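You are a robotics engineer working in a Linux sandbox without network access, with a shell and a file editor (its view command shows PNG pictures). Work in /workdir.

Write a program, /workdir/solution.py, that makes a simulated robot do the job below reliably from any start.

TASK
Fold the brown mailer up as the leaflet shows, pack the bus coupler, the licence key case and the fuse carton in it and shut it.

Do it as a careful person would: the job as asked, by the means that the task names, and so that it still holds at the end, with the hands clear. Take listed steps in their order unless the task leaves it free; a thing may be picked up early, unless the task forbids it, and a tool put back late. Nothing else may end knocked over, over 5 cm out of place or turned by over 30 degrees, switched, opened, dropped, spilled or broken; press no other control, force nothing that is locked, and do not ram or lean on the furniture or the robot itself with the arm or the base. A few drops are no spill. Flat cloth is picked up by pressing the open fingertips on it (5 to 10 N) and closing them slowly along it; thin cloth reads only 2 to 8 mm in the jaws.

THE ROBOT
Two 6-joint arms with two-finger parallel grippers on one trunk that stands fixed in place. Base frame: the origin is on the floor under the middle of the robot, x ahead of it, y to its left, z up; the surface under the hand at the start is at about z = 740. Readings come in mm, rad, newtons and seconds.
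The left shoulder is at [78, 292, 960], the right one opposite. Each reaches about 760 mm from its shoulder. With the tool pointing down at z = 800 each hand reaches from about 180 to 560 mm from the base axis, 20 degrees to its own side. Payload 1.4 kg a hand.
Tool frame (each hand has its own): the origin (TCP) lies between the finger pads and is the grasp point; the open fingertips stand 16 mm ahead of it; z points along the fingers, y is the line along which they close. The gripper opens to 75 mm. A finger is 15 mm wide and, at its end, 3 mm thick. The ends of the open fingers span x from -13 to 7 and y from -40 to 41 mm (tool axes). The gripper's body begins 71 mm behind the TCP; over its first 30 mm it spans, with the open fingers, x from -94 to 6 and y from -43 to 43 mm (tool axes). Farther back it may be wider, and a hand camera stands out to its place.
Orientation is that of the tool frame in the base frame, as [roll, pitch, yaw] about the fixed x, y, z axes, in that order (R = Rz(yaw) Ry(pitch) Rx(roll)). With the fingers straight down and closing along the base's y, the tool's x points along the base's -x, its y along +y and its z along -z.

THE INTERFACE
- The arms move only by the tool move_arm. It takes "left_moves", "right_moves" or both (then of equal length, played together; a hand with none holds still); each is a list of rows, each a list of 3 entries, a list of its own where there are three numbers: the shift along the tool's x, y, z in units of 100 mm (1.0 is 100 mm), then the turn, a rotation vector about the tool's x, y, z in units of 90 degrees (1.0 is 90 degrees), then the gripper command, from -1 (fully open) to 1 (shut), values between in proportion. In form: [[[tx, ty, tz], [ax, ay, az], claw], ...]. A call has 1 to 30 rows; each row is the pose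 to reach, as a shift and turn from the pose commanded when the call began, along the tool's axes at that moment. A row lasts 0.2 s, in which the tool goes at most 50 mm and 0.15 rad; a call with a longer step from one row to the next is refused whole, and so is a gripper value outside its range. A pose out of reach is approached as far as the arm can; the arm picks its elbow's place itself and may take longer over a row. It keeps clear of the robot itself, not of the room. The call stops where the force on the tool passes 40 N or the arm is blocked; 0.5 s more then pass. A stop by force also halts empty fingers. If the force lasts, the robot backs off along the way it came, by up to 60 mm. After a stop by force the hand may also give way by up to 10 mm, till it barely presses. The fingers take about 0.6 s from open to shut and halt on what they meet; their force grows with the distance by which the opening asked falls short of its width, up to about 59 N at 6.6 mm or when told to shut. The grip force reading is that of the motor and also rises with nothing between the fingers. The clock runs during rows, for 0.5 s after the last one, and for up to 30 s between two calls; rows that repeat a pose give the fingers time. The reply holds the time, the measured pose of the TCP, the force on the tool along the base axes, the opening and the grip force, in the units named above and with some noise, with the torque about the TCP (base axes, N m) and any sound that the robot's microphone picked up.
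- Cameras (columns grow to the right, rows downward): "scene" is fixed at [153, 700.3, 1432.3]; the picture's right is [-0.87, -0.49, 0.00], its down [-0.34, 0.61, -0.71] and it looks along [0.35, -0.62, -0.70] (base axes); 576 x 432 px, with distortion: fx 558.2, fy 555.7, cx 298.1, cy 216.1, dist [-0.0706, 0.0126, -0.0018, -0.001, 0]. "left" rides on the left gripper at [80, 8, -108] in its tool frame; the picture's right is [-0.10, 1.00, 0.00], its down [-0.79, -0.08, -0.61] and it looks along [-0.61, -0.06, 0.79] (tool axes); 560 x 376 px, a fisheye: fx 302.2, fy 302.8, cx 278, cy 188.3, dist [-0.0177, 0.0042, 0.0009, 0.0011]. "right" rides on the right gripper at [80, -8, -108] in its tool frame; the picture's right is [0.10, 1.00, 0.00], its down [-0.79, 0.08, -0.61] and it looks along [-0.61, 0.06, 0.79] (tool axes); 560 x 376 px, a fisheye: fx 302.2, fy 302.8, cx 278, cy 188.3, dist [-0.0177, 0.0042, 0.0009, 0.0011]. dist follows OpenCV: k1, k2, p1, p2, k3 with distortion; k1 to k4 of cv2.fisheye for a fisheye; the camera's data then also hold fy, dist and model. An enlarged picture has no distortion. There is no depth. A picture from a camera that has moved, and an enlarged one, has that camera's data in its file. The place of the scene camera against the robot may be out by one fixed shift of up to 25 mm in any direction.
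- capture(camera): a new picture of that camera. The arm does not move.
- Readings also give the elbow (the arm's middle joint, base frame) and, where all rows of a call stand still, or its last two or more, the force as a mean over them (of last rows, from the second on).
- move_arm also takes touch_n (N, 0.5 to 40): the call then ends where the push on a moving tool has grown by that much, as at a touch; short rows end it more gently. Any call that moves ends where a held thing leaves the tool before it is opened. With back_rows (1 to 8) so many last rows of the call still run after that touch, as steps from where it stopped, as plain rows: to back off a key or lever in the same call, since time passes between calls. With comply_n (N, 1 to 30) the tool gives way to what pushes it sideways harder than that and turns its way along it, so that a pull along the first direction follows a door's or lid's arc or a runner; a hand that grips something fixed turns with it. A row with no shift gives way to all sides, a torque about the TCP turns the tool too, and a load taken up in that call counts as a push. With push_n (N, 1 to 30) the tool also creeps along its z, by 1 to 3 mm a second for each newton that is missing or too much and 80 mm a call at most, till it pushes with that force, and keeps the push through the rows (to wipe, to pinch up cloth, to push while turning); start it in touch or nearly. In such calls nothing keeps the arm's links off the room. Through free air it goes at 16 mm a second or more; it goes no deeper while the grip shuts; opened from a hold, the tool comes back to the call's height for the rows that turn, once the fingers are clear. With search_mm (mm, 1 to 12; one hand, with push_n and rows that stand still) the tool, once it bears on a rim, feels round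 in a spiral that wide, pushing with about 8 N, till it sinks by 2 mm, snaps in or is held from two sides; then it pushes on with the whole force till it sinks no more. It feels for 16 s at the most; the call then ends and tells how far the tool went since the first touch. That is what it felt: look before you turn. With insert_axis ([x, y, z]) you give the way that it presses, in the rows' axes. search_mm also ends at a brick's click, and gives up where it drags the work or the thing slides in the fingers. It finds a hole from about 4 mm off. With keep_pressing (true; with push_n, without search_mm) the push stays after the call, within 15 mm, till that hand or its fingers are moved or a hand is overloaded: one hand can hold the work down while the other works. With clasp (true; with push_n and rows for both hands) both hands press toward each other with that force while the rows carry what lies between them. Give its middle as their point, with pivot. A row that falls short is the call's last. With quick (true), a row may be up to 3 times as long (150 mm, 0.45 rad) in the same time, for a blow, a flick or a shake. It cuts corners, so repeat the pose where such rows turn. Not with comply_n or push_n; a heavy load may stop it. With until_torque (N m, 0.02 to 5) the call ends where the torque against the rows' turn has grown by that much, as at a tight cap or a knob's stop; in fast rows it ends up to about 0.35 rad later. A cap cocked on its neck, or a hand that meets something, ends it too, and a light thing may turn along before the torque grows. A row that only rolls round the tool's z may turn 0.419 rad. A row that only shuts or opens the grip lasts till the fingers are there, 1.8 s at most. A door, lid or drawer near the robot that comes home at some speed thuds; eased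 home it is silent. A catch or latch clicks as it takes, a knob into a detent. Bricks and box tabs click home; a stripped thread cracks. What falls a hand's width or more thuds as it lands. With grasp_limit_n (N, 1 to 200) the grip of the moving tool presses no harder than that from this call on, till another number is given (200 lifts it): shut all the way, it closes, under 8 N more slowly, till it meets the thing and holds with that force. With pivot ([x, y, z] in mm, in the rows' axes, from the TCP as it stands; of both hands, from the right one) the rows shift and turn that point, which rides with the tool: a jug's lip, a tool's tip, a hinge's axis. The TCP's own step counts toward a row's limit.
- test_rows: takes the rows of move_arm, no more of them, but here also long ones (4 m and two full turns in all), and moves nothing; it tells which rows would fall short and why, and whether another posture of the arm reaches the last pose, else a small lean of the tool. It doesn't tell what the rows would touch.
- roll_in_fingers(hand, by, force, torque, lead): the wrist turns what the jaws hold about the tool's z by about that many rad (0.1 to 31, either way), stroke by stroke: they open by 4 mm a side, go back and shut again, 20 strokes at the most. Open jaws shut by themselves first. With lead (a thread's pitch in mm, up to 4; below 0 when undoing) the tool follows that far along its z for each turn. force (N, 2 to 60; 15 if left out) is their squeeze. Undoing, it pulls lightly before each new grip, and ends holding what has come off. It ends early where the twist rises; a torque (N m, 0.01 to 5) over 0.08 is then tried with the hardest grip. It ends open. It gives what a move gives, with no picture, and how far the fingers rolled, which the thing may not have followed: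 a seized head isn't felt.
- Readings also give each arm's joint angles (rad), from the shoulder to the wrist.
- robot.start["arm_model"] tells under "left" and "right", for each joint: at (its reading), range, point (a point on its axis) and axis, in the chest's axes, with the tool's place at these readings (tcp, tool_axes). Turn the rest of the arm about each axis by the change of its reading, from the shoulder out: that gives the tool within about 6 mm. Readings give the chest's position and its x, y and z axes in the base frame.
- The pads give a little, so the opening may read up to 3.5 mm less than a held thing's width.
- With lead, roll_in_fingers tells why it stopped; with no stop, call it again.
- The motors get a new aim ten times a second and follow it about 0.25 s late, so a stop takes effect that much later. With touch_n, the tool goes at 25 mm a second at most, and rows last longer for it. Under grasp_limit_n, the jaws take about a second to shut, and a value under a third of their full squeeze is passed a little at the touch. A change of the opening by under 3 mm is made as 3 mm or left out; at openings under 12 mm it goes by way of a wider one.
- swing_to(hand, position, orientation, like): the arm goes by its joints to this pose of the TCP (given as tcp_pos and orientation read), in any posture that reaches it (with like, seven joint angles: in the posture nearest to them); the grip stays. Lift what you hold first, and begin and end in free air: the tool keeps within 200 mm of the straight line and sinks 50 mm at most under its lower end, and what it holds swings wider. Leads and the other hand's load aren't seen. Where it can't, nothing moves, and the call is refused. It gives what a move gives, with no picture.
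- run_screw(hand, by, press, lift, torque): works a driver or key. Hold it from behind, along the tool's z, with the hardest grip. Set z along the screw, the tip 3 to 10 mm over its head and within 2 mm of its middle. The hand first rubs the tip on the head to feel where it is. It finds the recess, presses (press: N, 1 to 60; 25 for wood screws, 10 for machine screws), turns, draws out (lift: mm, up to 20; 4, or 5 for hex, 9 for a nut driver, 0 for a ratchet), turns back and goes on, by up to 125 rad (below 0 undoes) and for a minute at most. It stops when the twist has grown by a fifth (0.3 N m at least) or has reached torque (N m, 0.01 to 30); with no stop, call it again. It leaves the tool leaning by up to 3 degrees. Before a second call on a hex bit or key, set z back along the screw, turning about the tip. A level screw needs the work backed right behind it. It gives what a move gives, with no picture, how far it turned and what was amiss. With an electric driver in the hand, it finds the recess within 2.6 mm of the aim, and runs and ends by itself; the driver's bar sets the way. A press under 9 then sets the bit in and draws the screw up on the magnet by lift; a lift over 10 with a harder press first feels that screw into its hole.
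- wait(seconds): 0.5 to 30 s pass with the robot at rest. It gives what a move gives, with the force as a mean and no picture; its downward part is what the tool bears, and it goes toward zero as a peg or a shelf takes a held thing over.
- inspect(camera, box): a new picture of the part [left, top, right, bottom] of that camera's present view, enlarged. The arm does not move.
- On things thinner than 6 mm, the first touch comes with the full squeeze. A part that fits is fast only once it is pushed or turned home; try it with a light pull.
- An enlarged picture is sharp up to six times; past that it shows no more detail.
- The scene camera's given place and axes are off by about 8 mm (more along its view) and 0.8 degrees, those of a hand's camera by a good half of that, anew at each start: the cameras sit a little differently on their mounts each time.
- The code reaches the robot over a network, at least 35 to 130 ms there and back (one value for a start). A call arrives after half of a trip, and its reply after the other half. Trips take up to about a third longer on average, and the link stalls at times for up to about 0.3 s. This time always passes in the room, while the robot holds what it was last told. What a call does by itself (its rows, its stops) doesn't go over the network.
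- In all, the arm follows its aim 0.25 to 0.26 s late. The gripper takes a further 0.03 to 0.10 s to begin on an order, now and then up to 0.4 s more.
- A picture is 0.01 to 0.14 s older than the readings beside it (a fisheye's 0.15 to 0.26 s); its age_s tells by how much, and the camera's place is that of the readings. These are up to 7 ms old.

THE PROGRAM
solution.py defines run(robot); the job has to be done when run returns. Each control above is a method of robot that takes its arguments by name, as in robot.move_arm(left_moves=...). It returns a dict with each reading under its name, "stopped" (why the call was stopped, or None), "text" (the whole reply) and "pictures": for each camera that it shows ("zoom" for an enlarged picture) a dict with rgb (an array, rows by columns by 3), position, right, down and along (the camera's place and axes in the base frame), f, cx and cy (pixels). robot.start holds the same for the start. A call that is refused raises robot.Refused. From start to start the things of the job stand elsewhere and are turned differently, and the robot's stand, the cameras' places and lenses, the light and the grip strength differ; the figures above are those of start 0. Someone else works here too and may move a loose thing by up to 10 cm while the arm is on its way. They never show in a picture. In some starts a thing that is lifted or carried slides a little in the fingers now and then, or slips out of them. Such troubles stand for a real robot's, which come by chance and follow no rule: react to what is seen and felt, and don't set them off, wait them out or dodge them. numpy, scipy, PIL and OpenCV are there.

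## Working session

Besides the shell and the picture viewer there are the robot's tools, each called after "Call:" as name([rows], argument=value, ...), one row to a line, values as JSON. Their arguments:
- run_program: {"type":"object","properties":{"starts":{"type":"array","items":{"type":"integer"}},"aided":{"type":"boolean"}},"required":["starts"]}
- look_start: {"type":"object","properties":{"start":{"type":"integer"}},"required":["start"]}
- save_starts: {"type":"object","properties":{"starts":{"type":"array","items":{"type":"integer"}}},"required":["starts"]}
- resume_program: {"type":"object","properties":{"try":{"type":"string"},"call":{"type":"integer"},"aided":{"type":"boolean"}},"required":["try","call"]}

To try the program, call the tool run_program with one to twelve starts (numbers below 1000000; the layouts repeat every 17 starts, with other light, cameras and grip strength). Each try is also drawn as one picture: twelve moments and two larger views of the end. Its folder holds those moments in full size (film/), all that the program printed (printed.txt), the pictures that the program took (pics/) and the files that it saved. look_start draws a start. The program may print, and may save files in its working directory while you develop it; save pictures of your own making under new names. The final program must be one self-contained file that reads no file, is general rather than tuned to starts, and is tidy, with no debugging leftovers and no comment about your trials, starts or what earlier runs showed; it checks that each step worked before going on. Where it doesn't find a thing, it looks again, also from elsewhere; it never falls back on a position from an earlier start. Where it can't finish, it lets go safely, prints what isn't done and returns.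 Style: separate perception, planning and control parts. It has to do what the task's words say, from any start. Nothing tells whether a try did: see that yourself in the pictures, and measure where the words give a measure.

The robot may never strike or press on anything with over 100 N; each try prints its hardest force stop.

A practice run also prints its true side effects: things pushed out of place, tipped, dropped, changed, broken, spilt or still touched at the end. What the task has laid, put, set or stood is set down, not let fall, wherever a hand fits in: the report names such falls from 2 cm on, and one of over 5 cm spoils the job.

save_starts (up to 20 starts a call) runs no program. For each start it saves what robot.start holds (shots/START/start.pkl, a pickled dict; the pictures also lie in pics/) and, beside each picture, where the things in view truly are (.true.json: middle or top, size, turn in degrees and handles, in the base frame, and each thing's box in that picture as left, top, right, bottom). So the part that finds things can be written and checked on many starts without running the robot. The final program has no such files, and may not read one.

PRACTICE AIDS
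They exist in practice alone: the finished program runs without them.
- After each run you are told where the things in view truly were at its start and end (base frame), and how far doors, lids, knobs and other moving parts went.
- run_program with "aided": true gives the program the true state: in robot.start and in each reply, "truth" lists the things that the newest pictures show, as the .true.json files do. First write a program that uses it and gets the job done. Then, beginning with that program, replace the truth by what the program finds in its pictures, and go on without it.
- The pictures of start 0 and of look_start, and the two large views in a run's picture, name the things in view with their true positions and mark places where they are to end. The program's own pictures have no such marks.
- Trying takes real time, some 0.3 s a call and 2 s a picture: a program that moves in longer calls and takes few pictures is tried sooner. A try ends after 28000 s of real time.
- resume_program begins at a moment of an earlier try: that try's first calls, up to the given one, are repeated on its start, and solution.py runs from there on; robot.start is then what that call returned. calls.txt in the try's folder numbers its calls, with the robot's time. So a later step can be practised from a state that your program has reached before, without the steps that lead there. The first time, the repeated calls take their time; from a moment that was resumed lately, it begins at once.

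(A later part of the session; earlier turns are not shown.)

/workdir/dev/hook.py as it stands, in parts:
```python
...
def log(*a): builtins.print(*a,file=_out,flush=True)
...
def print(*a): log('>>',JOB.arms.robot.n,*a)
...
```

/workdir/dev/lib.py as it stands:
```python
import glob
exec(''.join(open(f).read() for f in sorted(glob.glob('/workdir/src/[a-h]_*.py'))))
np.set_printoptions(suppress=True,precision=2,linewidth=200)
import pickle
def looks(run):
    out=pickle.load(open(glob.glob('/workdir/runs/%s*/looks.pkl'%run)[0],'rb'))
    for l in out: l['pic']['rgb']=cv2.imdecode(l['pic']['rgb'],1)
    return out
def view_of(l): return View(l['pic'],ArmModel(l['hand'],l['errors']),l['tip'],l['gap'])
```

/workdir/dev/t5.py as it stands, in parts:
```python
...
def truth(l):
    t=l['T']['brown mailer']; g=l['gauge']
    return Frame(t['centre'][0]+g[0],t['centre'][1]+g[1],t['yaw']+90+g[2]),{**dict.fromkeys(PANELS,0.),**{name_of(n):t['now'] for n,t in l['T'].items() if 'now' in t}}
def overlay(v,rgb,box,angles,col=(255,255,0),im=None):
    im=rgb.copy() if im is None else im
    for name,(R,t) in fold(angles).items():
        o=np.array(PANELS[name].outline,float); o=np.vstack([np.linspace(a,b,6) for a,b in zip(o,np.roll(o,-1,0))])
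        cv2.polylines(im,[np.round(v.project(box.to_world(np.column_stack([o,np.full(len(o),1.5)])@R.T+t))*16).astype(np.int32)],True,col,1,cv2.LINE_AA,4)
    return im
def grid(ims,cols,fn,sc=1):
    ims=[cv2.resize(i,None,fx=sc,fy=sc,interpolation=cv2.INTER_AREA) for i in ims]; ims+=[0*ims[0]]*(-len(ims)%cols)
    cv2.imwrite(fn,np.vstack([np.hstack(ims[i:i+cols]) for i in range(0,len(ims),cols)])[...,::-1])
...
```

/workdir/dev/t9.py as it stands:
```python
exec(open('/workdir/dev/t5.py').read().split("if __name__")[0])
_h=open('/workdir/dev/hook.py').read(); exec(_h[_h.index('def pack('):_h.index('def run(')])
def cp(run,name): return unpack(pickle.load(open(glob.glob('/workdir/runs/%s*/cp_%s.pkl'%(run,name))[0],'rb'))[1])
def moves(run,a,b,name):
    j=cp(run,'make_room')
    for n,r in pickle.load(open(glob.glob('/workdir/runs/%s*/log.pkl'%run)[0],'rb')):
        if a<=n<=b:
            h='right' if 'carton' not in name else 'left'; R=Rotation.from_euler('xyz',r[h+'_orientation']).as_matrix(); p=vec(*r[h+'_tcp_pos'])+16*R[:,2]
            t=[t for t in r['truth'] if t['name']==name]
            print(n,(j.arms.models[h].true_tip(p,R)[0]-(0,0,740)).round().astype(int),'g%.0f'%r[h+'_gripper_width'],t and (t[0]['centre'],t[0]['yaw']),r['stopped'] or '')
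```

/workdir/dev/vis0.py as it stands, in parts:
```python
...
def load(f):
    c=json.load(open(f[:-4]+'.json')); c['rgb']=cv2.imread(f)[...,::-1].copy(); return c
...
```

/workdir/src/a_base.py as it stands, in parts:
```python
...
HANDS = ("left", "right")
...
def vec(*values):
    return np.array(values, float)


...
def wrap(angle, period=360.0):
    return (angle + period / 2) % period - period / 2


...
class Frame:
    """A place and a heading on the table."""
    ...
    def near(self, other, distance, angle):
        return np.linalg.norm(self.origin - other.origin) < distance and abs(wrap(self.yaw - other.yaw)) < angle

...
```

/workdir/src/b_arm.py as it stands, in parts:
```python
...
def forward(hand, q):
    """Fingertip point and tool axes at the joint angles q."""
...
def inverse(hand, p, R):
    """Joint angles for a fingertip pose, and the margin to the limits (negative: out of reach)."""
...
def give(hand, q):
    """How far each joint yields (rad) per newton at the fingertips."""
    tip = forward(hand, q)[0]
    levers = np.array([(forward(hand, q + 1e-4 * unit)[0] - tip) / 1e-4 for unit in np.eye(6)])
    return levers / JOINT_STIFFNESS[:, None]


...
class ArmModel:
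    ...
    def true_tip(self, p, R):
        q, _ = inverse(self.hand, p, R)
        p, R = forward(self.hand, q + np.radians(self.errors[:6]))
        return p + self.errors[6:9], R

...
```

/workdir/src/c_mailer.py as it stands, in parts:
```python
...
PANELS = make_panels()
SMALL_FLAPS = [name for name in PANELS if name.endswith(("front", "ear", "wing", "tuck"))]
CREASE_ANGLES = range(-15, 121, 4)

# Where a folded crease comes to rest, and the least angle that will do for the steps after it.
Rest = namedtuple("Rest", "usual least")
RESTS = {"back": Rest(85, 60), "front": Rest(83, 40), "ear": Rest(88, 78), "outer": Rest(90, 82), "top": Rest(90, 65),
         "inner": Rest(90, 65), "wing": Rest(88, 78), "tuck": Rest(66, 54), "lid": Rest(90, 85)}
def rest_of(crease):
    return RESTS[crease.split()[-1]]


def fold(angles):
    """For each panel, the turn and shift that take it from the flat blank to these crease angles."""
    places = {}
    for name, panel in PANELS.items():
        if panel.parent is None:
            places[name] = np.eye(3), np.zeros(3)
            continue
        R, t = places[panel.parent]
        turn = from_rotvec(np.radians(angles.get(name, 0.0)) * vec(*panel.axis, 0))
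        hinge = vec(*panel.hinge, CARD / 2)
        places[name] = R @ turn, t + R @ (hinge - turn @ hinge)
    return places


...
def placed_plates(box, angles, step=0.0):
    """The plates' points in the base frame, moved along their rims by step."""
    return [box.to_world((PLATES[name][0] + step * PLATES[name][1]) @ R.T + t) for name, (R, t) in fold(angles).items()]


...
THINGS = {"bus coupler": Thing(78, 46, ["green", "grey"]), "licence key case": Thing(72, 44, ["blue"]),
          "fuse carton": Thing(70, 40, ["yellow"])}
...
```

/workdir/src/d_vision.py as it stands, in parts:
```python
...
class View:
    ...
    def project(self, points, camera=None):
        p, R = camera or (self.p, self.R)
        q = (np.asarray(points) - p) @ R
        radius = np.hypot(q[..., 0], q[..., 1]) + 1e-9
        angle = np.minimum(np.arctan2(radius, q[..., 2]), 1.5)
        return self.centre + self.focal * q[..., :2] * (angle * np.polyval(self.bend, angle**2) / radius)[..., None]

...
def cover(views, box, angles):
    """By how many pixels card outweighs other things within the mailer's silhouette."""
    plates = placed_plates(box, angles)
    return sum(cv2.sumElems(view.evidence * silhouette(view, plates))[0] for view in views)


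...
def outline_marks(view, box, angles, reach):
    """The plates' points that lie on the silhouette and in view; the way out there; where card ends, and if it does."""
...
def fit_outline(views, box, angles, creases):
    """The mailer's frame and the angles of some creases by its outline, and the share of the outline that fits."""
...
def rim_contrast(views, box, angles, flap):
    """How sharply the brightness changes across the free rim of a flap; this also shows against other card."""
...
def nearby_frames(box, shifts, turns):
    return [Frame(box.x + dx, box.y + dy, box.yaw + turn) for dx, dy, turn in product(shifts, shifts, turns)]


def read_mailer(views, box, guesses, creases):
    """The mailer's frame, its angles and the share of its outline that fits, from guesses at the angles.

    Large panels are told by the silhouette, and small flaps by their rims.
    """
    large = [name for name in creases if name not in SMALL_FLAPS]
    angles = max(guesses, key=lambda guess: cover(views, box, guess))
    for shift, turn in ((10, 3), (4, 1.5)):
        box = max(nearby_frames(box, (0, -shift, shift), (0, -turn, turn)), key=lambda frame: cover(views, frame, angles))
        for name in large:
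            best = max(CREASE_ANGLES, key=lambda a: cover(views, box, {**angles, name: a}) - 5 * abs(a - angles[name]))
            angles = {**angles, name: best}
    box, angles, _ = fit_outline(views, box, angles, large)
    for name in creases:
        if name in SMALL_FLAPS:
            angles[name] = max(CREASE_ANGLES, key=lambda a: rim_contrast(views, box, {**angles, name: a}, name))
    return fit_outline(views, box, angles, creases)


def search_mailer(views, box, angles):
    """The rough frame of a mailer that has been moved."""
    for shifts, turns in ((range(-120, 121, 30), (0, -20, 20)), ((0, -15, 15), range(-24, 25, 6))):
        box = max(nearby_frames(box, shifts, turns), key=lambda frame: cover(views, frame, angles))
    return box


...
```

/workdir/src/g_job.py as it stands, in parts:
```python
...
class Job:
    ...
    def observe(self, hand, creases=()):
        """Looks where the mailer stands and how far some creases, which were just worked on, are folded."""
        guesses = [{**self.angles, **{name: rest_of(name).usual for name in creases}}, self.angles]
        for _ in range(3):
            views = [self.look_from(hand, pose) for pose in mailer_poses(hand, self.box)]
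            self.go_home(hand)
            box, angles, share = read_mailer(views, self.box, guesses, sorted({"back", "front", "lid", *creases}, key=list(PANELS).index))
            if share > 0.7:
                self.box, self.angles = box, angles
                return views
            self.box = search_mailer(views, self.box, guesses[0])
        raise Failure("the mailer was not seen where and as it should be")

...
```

```bash
cd /workdir; cat > tmp/q.py <<'E'
exec(open('/workdir/dev/t9.py').read())
for run in ('079_start1','079_start3','079_start2','079_start5','079_start6','079_start7'):
  j=cp(run,'make_room'); prev={}
  for n,r in pickle.load(open(glob.glob('/workdir/runs/%s*/log.pkl'%run)[0],'rb')):
    for h in HANDS:
        R=Rotation.from_euler('xyz',r[h+'_orientation']).as_matrix(); p=vec(*r[h+'_tcp_pos'])+16*R[:,2]
        tip=j.arms.models[h].true_tip(p,R)[0]-(0,0,740)
        if 8<tip[2]<20 and r[h+'_gripper_width']<2 and abs(tip[1])>130 and (n<110 or n>285) and 'cmd' in r and n<312:
            q=inverse(h,p,R)[0]; F=np.linalg.lstsq(give(h,q),r['cmd'][h]-q,rcond=None)[0]; c=j.arms.models[h].true_tip(*forward(h,r['cmd'][h]))[0][2]-740
            t=min([t for t in r['truth'] if t['name'] in THINGS],key=lambda t:np.linalg.norm(np.array(t['centre'][:2])-tip[:2]),default=None)
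            if t and np.linalg.norm(np.array(t['centre'][:2])-tip[:2])<90: print(run[-1],n,h[0],tip.round(1),'cmdz %.1f'%c,F.round(1),t['name'][-7:],t['centre'][:2],t['yaw'])
E
python3 tmp/q.py | cut -c1-150
```

```text
1 61 r [ 362.4 -220.7   13.2] cmdz 9.8 [ 0.1  0.1 -2.3] coupler [369.0, -219.0] 3.0
1 62 r [ 256.9 -218.3   13.7] cmdz 11.9 [-0.9  0.1 -1.9] coupler [267.0, -218.0] 3.0
1 71 r [ 605.  -136.3   15. ] cmdz -8.7 [ 0.3  0.1 -4.2] ey case [609.0, -133.0] -153.0
1 72 r [ 628.4 -208.4   15. ] cmdz -7.5 [ 0.5 -0.8 -3.8] ey case [633.0, -202.0] -154.0
1 73 r [ 626.7 -208.6   18.8] cmdz 25.0 [-1.2  0.2  1.8] ey case [633.0, -203.0] -154.0
1 81 l [475.8 412.6  14.3] cmdz 4.5 [-0.1  0.4 -3.5]  carton [476.0, 418.0] 94.0
1 82 l [558.9 396.   15.2] cmdz 6.1 [ 1.1  0.1 -2.9]  carton [557.0, 404.0] 93.0
1 83 l [555.9 396.2  18.5] cmdz 25.2 [-0.4 -0.7  1.9]  carton [557.0, 404.0] 93.0
1 290 r [ 259.6 -220.7   13.8] cmdz 12.6 [-0.2  0.2 -0.6] coupler [267.0, -218.0] 3.0
1 291 r [ 329.4 -208.8   13.7] cmdz 13.6 [-0.2  0.1  0.1] coupler [270.0, -217.0] 3.0
1 300 r [ 265.4 -215.8   14.8] cmdz 12.5 [ 0.  -0.  -2.7] coupler [270.0, -217.0] 3.0
1 301 r [ 329.1 -210.3   14.4] cmdz 13.6 [-0.1  0.  -0.3] coupler [271.0, -217.0] 2.0
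1 310 r [ 266.7 -217.5   13.7] cmdz 12.5 [-0.3  0.3 -1. ] coupler [271.0, -217.0] 2.0
1 311 r [ 329.5 -209.6   14.5] cmdz 13.6 [-0.1  0.1 -0.5] coupler [278.0, -214.0] 3.0
3 61 r [ 522.1 -145.3   13.3] cmdz 1.2 [ 0.2 -0.3 -3.4] coupler [523.0, -154.0] 22.0
3 62 r [ 528.7 -283.8   12.8] cmdz 3.4 [ 0.2 -0.9 -3. ] coupler [531.0, -291.0] 22.0
3 63 r [ 525.2 -283.7   18.4] cmdz 22.8 [-0.5  0.3  1.5] coupler [531.0, -291.0] 22.0
3 71 r [ 309.6 -199.6   13.6] cmdz 11.5 [ 0.  -0.1 -1.8] ey case [311.0, -207.0] -157.0
3 72 r [ 283.9 -297.6   14. ] cmdz 13.4 [ 0.1 -0.1 -0.9] ey case [287.0, -303.0] -157.0
3 308 r [ 280.5 -296.8   15.4] cmdz 12.5 [ 0.5  0.1 -3.5] ey case [287.0, -303.0] -157.0
3 309 r [ 324.  -286.6   16.3] cmdz 14.2 [ 0.6  0.4 -2.2] ey case [287.0, -303.0] -157.0
2 61 r [ 279.5 -157.7   14.2] cmdz 11.5 [ 0.1 -0.4 -2.4] coupler [284.0, -161.0] 84.0
2 62 r [ 285.3 -280.4   13.9] cmdz 13.5 [ 0.1 -0.6 -1.1] coupler [293.0, -276.0] 83.0
2 71 l [514.8 295.7  12.9] cmdz 3.0 [-0.1  0.1 -3. ]  carton [521.0, 296.0] -171.0
2 72 l [573.  359.   13.7] cmdz 4.5 [ 0.9  0.8 -2.9]  carton [579.0, 356.0] -172.0
2 73 l [570.9 357.7  18.3] cmdz 23.7 [-0.6 -0.4  1.6]  carton [579.0, 356.0] -172.0
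5 61 r [ 349.8 -190.1   12.8] cmdz 10.0 [-0.  -0.1 -1.8] coupler [353.0, -191.0] 147.0
5 62 r [ 279.1 -279.    13.5] cmdz 12.7 [-0.4 -0.5 -1.9] coupler [285.0, -278.0] 147.0
5 71 r [ 560.  -194.1   13.6] cmdz -1.7 [ 0.5 -0.  -3.9] ey case [563.0, -192.0] 76.0
5 72 r [ 604.4 -238.    14.2] cmdz 1.1 [ 0.9 -0.4 -3.2] ey case [608.0, -234.0] 75.0
5 73 r [ 601.2 -237.2   16.3] cmdz 24.2 [-1.   0.1  2.2] ey case [609.0, -234.0] 75.0
5 305 r [ 281.8 -276.9   14.7] cmdz 12.4 [ 0.1 -0.2 -2.8] coupler [285.0, -279.0] 147.0
5 306 r [ 322.7 -268.    15.9] cmdz 14.2 [-0.  -0.2 -1.4] coupler [285.0, -279.0] 147.0
6 61 r [ 360.  -239.7   13.9] cmdz 10.1 [-0.2 -0.  -2.5] coupler [350.0, -237.0] -165.0
6 62 r [ 288.8 -293.6   14.6] cmdz 12.1 [-0.9 -0.7 -3.1] coupler [281.0, -289.0] -165.0
6 72 r [ 614.8 -224.4   15.2] cmdz -5.3 [ 0.2 -0.8 -3.6] ey case [604.0, -221.0] 34.0
6 73 r [ 613.2 -223.6   18.8] cmdz 25.2 [-0.9  0.4  1.8] ey case [605.0, -221.0] 34.0
6 81 l [455.1 296.7  13.1] cmdz 6.0 [-0.2  0.2 -2.9]  carton [446.0, 302.0] 32.0
6 82 l [527.3 359.1  13.4] cmdz 7.7 [ 0.5  0.5 -2.2]  carton [511.0, 357.0] 30.0
6 83 l [525.1 357.7  19.3] cmdz 23.4 [-0.2 -0.2  1.2]  carton [511.0, 357.0] 30.0
6 301 r [ 289.9 -290.3   14.4] cmdz 12.3 [-0.2 -0.  -2.4] coupler [281.0, -289.0] -165.0
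6 302 r [ 329.9 -284.5   14.6] cmdz 14.3 [ 0.   0.3 -0.5] coupler [316.0, -283.0] -164.0
7 61 l [594.1 265.5  15.3] cmdz -5.4 [ 0.   0.1 -4.1]  carton [598.0, 267.0] -44.0
7 62 l [637.9 298.9  16.6] cmdz -1.7 [ 1.4  0.5 -4. ]  carton [642.0, 297.0] -44.0
7 286 r [ 639.1 -301.4   13.8] cmdz -11.0 [ 0.3  0.3 -4.2] ey case [648.0, -298.0] -129.0
7 287 r [ 588.  -309.5   13.4] cmdz -12.5 [-1.7  0.9 -4. ] ey case [597.0, -305.0] -129.0
7 288 r [ 586.6 -311.8   17.7] cmdz 23.4 [-0.8  1.   1.9] ey case [597.0, -306.0] -129.0
```

```bash
cd /workdir; python3 dev/lg.py 079_start2 243 251 lo,lt,li,B | cut -c1-170; echo; python3 dev/lg.py 079_start5 243 253 lo,lt,li,B | cut -c1-170; echo; python3 dev/lg.py 079_start5 272 290 ro,rt,ri,B | cut -c1-170;  cat > tmp/q.py <<'E'
exec(open('/workdir/dev/t9.py').read())
for run in ('079_start1','079_start3','079_start2','079_start5','079_start6','079_start7'):
  L=pickle.load(open(glob.glob('/workdir/runs/%s*/log.pkl'%run)[0],'rb'))
  print(run[-1],[(n,'c' if 'click' in r['text'] else '','S' if r['stopped'] else '',int(max(np.linalg.norm(r[h+'_force']) for h in HANDS))) for n,r in L if 'click' in r['text'] or r['stopped'] or max(np.linalg.norm(r[h+'_force']) for h in HANDS)>28])
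E
python3 tmp/q.py | cut -c1-600
```

```text
243  l[-28 96 112] F[1 -2 0] g0 r[-58 -41 45] F[ 0 0 -15] g3 | B=84 | [0 0] 0 
244  l[-17 77 32] F[0 0 -3] g29 r[-58 -41 45] F[ 0 0 -15] g3 | B=84 | [0 0] 0 
245  l[19 78 27] F[2 1 -1] g29 r[-58 -41 45] F[ 0 0 -15] g3 | B=84 | [ 0 -1] -1 
246  l[21 83 29] F[1 1 1] g14 r[-57 -42 45] F[ 0 0 -15] g3 | B=84 | [ 1 -1] -2 
247  l[21 83 29] F[2 1 -1] g13 r[-57 -41 45] F[ 0 0 -15] g3 | B=84 | [ 1 -1] -2 
248  l[16 86 19] F[10 -1 -27] g9 r[-57 -41 44] F[ 0 0 -15] g3 | B=84 | [ 1 -2] -2 
249  l[20 85 21] F[0 0 0] g13 r[-54 -39 47] F[0 0 0] g3 | B=84 | [ 3 -1] -2  click stopped
250  l[19 82 19] F[0 1 1] g33 r[-54 -39 47] F[0 0 0] g3 | B=84 | [ 3 -2] -2 
251  l[-46 84 117] F[0 1 4] g33 r[-54 -39 47] F[0 0 0] g3 | B=84 | [ 2 -1] -1 

243  l[-31 94 112] F[0 -1 -1] g0 r[-55 -41 44] F[ 0 1 -15] g3 | B=84 | [0 0] 0 
244  l[-18 74 33] F[0 0 -4] g29 r[-55 -42 44] F[ 0 1 -15] g3 | B=84 | [0 0] 0 
245  l[16 76 27] F[2 1 -1] g29 r[-55 -41 44] F[ 0 1 -15] g3 | B=85 | [0 0] -1 
246  l[18 81 29] F[0 0 0] g12 r[-53 -39 47] F[0 0 0] g3 | B=85 | [0 0] -1  stopped
247  l[20 83 30] F[1 1 0] g14 r[-55 -42 44] F[ 0 1 -15] g3 | B=85 | [0 0] -1 
248  l[20 83 30] F[2 1 -1] g9 r[-55 -42 44] F[ 0 1 -15] g3 | B=85 | [1 0] -1 
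249  l[19 85 17] F[ 5 0 -23] g10 r[-54 -42 44] F[ 0 1 -15] g3 | B=85 | [2 0] -1  click
250  l[19 84 17] F[ 5 0 -23] g13 r[-54 -42 44] F[ 0 1 -15] g3 | B=85 | [2 0] -1 
251  l[22 84 23] F[-2 1 4] g13 r[-55 -42 44] F[ 0 1 -15] g3 | B=85 | [1 0] -1 
252  l[23 85 24] F[-2 1 3] g30 r[-55 -42 44] F[ 0 1 -15] g3 | B=85 | [1 0] -1 
253  l[-54 84 117] F[0 0 0] g30 r[-55 -42 44] F[ 0 1 -15] g3 | B=85 | [1 0] -1 

272  l[-53 47 55] F[0 0 2] g2 r[-22 -264 27] F[3 5 -3] g0 | B=85 | [0 0] 0 tilt 11
273  l[-53 47 55] F[0 0 2] g2 r[-24 -217 26] F[1 4 -1] g0 | B=85 | [0 0] 0 tilt 11
274  l[-54 38 44] F[ 0 0 -15] g2 r[-25 -217 26] F[2 4 -1] g0 | B=85 | [ 2 -1] 0 
275  l[-54 38 44] F[ 0 0 -15] g2 r[-23 -98 112] F[1 3 0] g0 |  | [ 2 -1] 0 
276  l[-54 38 44] F[ 0 0 -15] g2 r[-13 -80 30] F[0 0 -2] g29 |  | [ 2 -1] 0 
277  l[-54 38 45] F[ 0 0 -15] g2 r[21 -80 25] F[2 -1 0] g29 | B=85 | [ 3 -1] 1 
278  l[-53 38 44] F[-1 0 -15] g2 r[23 -85 27] F[0 -1 1] g14 |  | [4 0] 2 
279  l[-53 38 44] F[-1 0 -15] g2 r[23 -85 27] F[1 -1 0] g14 |  | [4 0] 2 
280  l[-53 39 44] F[-1 0 -15] g2 r[23 -86 15] F[ 6 1 -23] g13 | B=85 | [4 0] 2 
281  l[-53 39 44] F[-1 0 -15] g2 r[23 -86 15] F[ 6 1 -23] g13 | B=85 | [4 0] 2 
282  l[-52 36 46] F[0 0 0] g2 r[24 -86 24] F[0 0 0] g12 |  | [3 0] 1 tilt 1 stopped
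283  l[-53 39 44] F[ 0 0 -15] g2 r[24 -87 24] F[-2 -1 4] g12 |  | [ 3 -1] 1 tilt 1
284  l[-53 39 44] F[ 0 0 -15] g2 r[25 -88 24] F[-1 -1 2] g9 |  | [ 4 -1] 1 tilt 1
285  l[-52 39 44] F[-1 0 -15] g2 r[20 -90 13] F[ 5 1 -27] g9 |  | [ 4 -1] 1  click
286  l[-52 39 44] F[-1 0 -15] g2 r[16 -91 9] F[ 6 1 -26] g13 |  | [ 4 -1] 1 
287  l[-53 39 44] F[-1 0 -15] g2 r[27 -89 24] F[0 0 2] g13 |  | [ 4 -1] 1 
288  l[-53 39 44] F[-1 0 -15] g2 r[28 -88 25] F[-1 0 2] g30 |  | [ 4 -1] 1 
289  l[-53 39 44] F[-1 0 -15] g2 r[-44 -87 118] F[-1 -1 2] g30 | B=85 | [ 4 -1] 1 
290  l[-52 39 44] F[-1 0 -15] g2 | B=85 | [ 4 -1] 1 
1 [(234, 'c', '', 26), (267, '', 'S', 1), (270, '', '', 28), (271, 'c', '', 26)]
3 [(234, '', 'S', 1), (237, '', '', 30), (238, 'c', 'S', 2), (266, 'c', '', 24)]
2 [(248, '', '', 30), (249, 'c', 'S', 1), (275, '', 'S', 0), (278, 'c', '', 24)]
5 [(246, '', 'S', 1), (249, 'c', '', 23), (282, '', 'S', 0), (285, 'c', '', 24)]
6 [(250, 'c', '', 26), (282, 'c', '', 24)]
7 [(212, '', 'S', 0), (215, '', '', 29), (216, 'c', 'S', 0), (244, 'c', '', 24)]
```

```bash
cd /workdir; cat > tmp/q.py <<'E'
exec(open('/workdir/dev/t9.py').read())
ims=[]
for run,n in (('079_start2',172),('079_start7',138)):
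    L=[l for l in looks(run) if l['tag']=='obs' and n-7<=l['n']<=n]
    V=[view_of(l) for l in L]; box,A=truth(L[0])
    for l,v in zip(L,V): ims.append(overlay(v,l['pic']['rgb'],box,A)[:330,60:500])
    print([(a,int(cover(V,box,{**A,'front':a})/100),round(float(rim_contrast(V,box,{**A,'front':a},'front')),3)) for a in range(-3,110,8)])
grid(ims,3,'/workdir/tmp/a.png',1)
E
python3 tmp/q.py | cut -c1-600
```

```text
[(-3, 635, 0.029), (5, 659, 0.027), (13, 690, 0.033), (21, 728, 0.049), (29, 773, 0.076), (37, 823, 0.102), (45, 861, 0.098), (53, 886, 0.087), (61, 905, 0.087), (69, 906, 0.053), (77, 906, 0.065), (85, 906, 0.09), (93, 906, 0.065), (101, 906, 0.077), (109, 905, 0.06)]
[(-3, 667, 0.041), (5, 691, 0.042), (13, 722, 0.045), (21, 761, 0.053), (29, 807, 0.076), (37, 858, 0.11), (45, 898, 0.101), (53, 919, 0.067), (61, 936, 0.066), (69, 936, 0.036), (77, 936, 0.06), (85, 936, 0.086), (93, 936, 0.06), (101, 935, 0.058), (109, 935, 0.051)]
```

View /workdir/tmp/a.png

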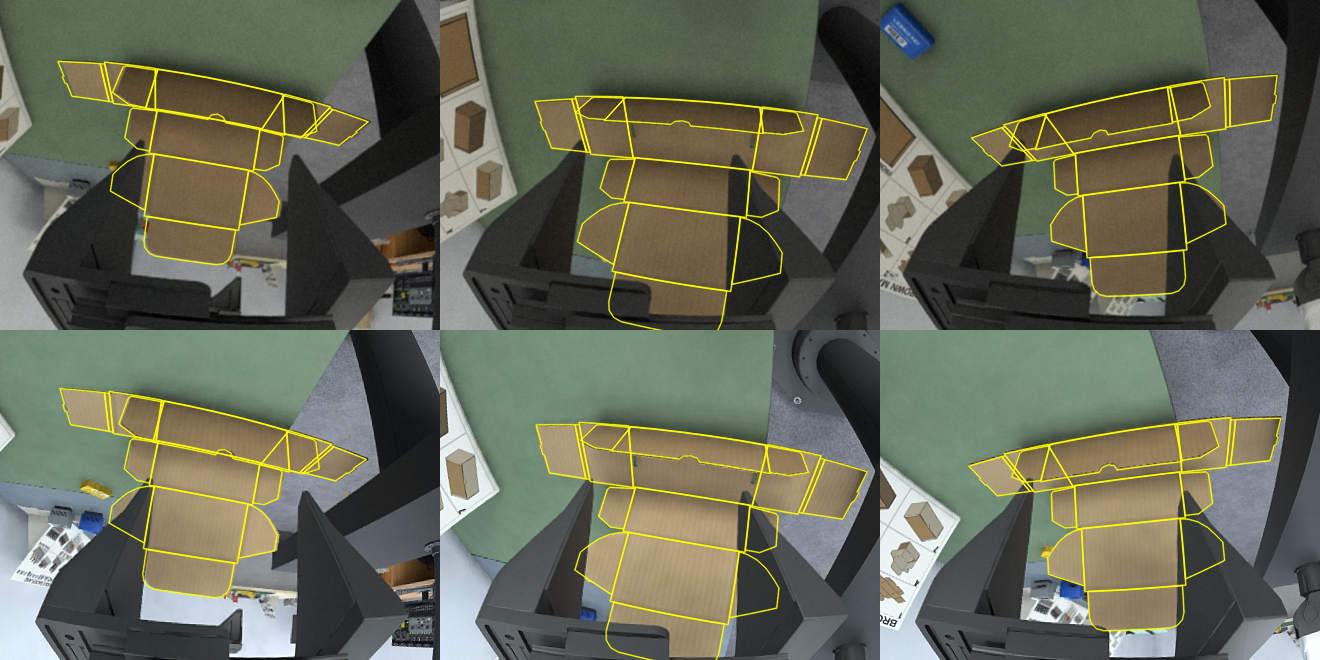

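```bash
cd /workdir; python3 - <<'E'
import re
def sub(f,a,b,n=1):
    s=open(f).read(); assert s.count(a)>=1,(f,a); assert n==0 or s.count(a)==n,(f,a,s.count(a)); open(f,'w').write(s.replace(a,b))
sub('src/c_mailer.py','''CREASE_ANGLES = range(-15, 121, 4)
''','')
sub('src/c_mailer.py','''def fold(angles):''','''def possible_angles(crease):
    return range(-15, 94 if crease == "lid" else 121, 4)


def fold(angles):''')
sub('src/c_mailer.py','"ear": Rest(88, 78)','"ear": Rest(88, 72)')
sub('src/c_mailer.py','"front": Rest(83, 40)','"front": Rest(83, 55)')
s=open('src/d_vision.py').read()
a=s.index('def read_mailer'); b=s.index('def search_mailer')
s=s[:a]+'''def likeliest_angle(views, box, angles, crease):
    """A large panel is told by the silhouette; a small flap also by its rim, as it often lies before other card."""
    def score(angle):
        trial = {**angles, crease: angle}
        contrast = rim_contrast(views, box, trial, crease) if crease in SMALL_FLAPS else 0.0
        return cover(views, box, trial) + 20000 * contrast - 3 * abs(angle - angles[crease])

    return max(possible_angles(crease), key=score)


def read_mailer(views, box, guesses, creases):
    """The mailer's frame, its angles and the share of its outline that fits, from guesses at the angles."""
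    small, large = ([name for name in PANELS if name in creases and (name in SMALL_FLAPS) == kind] for kind in (1, 0))
    angles = dict(max(guesses, key=lambda guess: cover(views, box, guess)))
    for shift, turn in ((10, 3), (4, 1.5)):
        frames = nearby_frames(box, (0, -shift, shift), (0, -turn, turn))
        box = max(frames, key=lambda frame: cover(views, frame, angles))
        for name in large:
            angles[name] = likeliest_angle(views, box, angles, name)
    box, angles, _ = fit_outline(views, box, angles, large)
    for name in small:
        angles[name] = likeliest_angle(views, box, angles, name)
    return fit_outline(views, box, angles, large + small)


'''+s[b:]
open('src/d_vision.py','w').write(s)
sub('src/g_job.py','sorted({"back", "front", "lid", *creases}, key=list(PANELS).index))','{"back", "front", "lid", *creases})')
E
cat > dev/t11.py <<'E'
"""t11.py RUN[,RUN]: replay the observations"""
exec(open('/workdir/dev/t9.py').read())
def short(n): return {'front':'F','back':'B','lid':'L','tuck':'T'}.get(n,''.join(w[0] for w in n.split()))
import re
from multiprocessing import Pool
def one(d):
    run=d.split('/')[3]; LL=[l for l in looks(run) if l['tag']=='obs']; A=dict.fromkeys(PANELS,0.); out=[run]
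    lines=[l.split() for l in open(d+'/out.txt') if l.startswith('obs')]
    if 'seen where' in open(d+'/out.txt').read(): lines.append(['obs',LL[-7]['n']+1,'','','','L0','T0'])
    for w in lines:
        L=[l for l in LL if l['n']<=int(w[1])][-3:]; V=[view_of(l) for l in L]; box,T=truth(L[0])
        keys=[re.match('[A-Za-z]+',x).group() for x in w[5:]]
        cre=[n for n in PANELS if short(n) in keys[3:]]
        if len(out)==1: cre=['back']
        if len(out)==2: cre=['front']
        if T['lid']>45: cre=['lid','tuck','left wing','right wing']
        t=time.time(); b,A,sh=read_mailer(V,Frame(*L[0]['box']),[{**A,**{n:rest_of(n).usual for n in cre}},A],{'back','front','lid',*cre})
        e=' '.join('%s%.0f/%.0f'%(short(c),A[c],T[c]) for c in dict.fromkeys(['back','front','lid',*cre]) if abs(A[c]-T[c])>int(sys.argv[2]))
        if e or sh<0.8 or not b.near(box,5,2): out.append('  %s e%.0f,%.0f,%.0f %.2f %s %.1fs'%(w[1],b.x-box.x,b.y-box.y,wrap(b.yaw-box.yaw),sh,e,time.time()-t))
        else: out.append('')
    return '\n'.join(o for o in out if o)
ds=[d for r in sys.argv[1].split(',') for d in sorted(glob.glob('/workdir/runs/%s*'%r))]
for o in Pool(2).imap(one,ds): print(o)
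E
export OMP_NUM_THREADS=1; time python3 dev/t11.py 079 5
```

```text
079_start1
  158 e-1,0,-0 0.90 B64/70 L16/0 1.0s
  171 e-1,-4,-1 0.79 L7/0 1.0s
  246 e-0,-2,-0 0.86 lt97/91 1.9s
  282 e-1,-1,-1 0.79  1.9s
079_start2
  172 e-3,0,0 0.88 L9/1 1.2s
  185 e-1,-4,0 0.70 L7/1 1.0s
  205 e-2,-1,0 0.74 rfe80/88 2.0s
  297 e-1,-1,-0 0.73 rt99/91 1.7s
  323 e-1,-1,-0 0.76  1.3s
  460 e-2,-1,0 0.76 L110/92 T66/88 lw105/89 2.4s
079_start3
  173 e-0,-4,0 0.80  1.3s
  193 e-1,-2,0 0.79  2.0s
  251 e-0,0,-0 0.95 lt100/90 1.6s
  278 e-1,-1,-1 0.74  1.8s
  304 e-1,-3,-1 0.78  1.0s
079_start5
  185 e-0,-4,1 0.84 L7/-0 1.2s
  205 e-1,-1,1 0.92 rfe84/90 1.8s
  261 e-0,-2,1 0.97 lt96/91 1.6s
  297 e-1,-1,-0 0.86 rt88/93 ri99/87 1.7s
  510 e-1,-1,0 0.89 L108/92 T69/88 rw83/89 3.0s
079_start6
  147 e-2,-2,0 0.92 L6/1 1.4s
  203 e-3,-2,-1 0.85 rfe80/91 1.8s
  262 e-2,-1,-0 0.87 lt96/90 1.8s
  293 e-3,-2,-0 0.80 rt89/95 2.1s
  465 e-3,-2,-1 0.89 L110/92 T65/88 lw20/89 2.3s
079_start7
  138 e-1,-0,0 0.92 B64/70 L16/2 1.0s
  151 e-1,-4,-0 0.81 L7/2 1.0s
  199 e-0,1,0 0.94 lbe94/88 1.8s
  256 e0,-0,-1 0.77  2.2s
  282 e-0,-1,-1 0.79  1.7s
  438 e-2,-2,-0 0.69 L106/92 T70/88 2.3s
real	1m5.142s
user	1m50.148s
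sys	0m0.323s
```

```bash
cd /workdir; cat > tmp/q.py <<'E'
exec(open('/workdir/dev/t9.py').read())
ims=[]
for run,n in (('079_start6',465),('079_start2',185),('079_start2',297)):
    L=[l for l in looks(run) if l['tag']=='obs' and n-7<=l['n']<=n]
    V=[view_of(l) for l in L]; box,A=truth(L[0])
    if n==465: print(A)
    box,A,sh=fit_outline(V,box,A,['back'] if n==465 else ['back','front','lid']); print(sh)
    for l,v in zip(L,V):
        im=overlay(v,l['pic']['rgb'],box,A) if n==465 else l['pic']['rgb'].copy()
        idx,outw,found,good=outline_marks(v,box,A,5); px=v.project(np.vstack(placed_plates(box,A))[idx]); ok=good&(np.abs(np.sum((px-found)*outw,1))<2)
        for p,o in zip(px,ok): cv2.circle(im,tuple(p.astype(int)),1,(0,255,0) if o else (255,0,0),-1)
        ims.append(im[:300,60:500])
grid(ims,3,'/workdir/tmp/a.png',1)
E
python3 tmp/q.py | cut -c1-600
```

```text
{'base': 0.0, 'front': 84.3, 'back': 91.1, 'lid': 91.6, 'tuck': 87.9, 'left front ear': 89.4, 'left back ear': 89.5, 'left wing': 89.2, 'left outer': 89.6, 'left top': 88.4, 'left inner': 91.0, 'right front ear': 89.4, 'right back ear': 89.5, 'right wing': 89.2, 'right outer': 89.6, 'right top': 93.5, 'right inner': 85.9}
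0.9361313868613139
0.7508960573476703
0.8109161793372319
```

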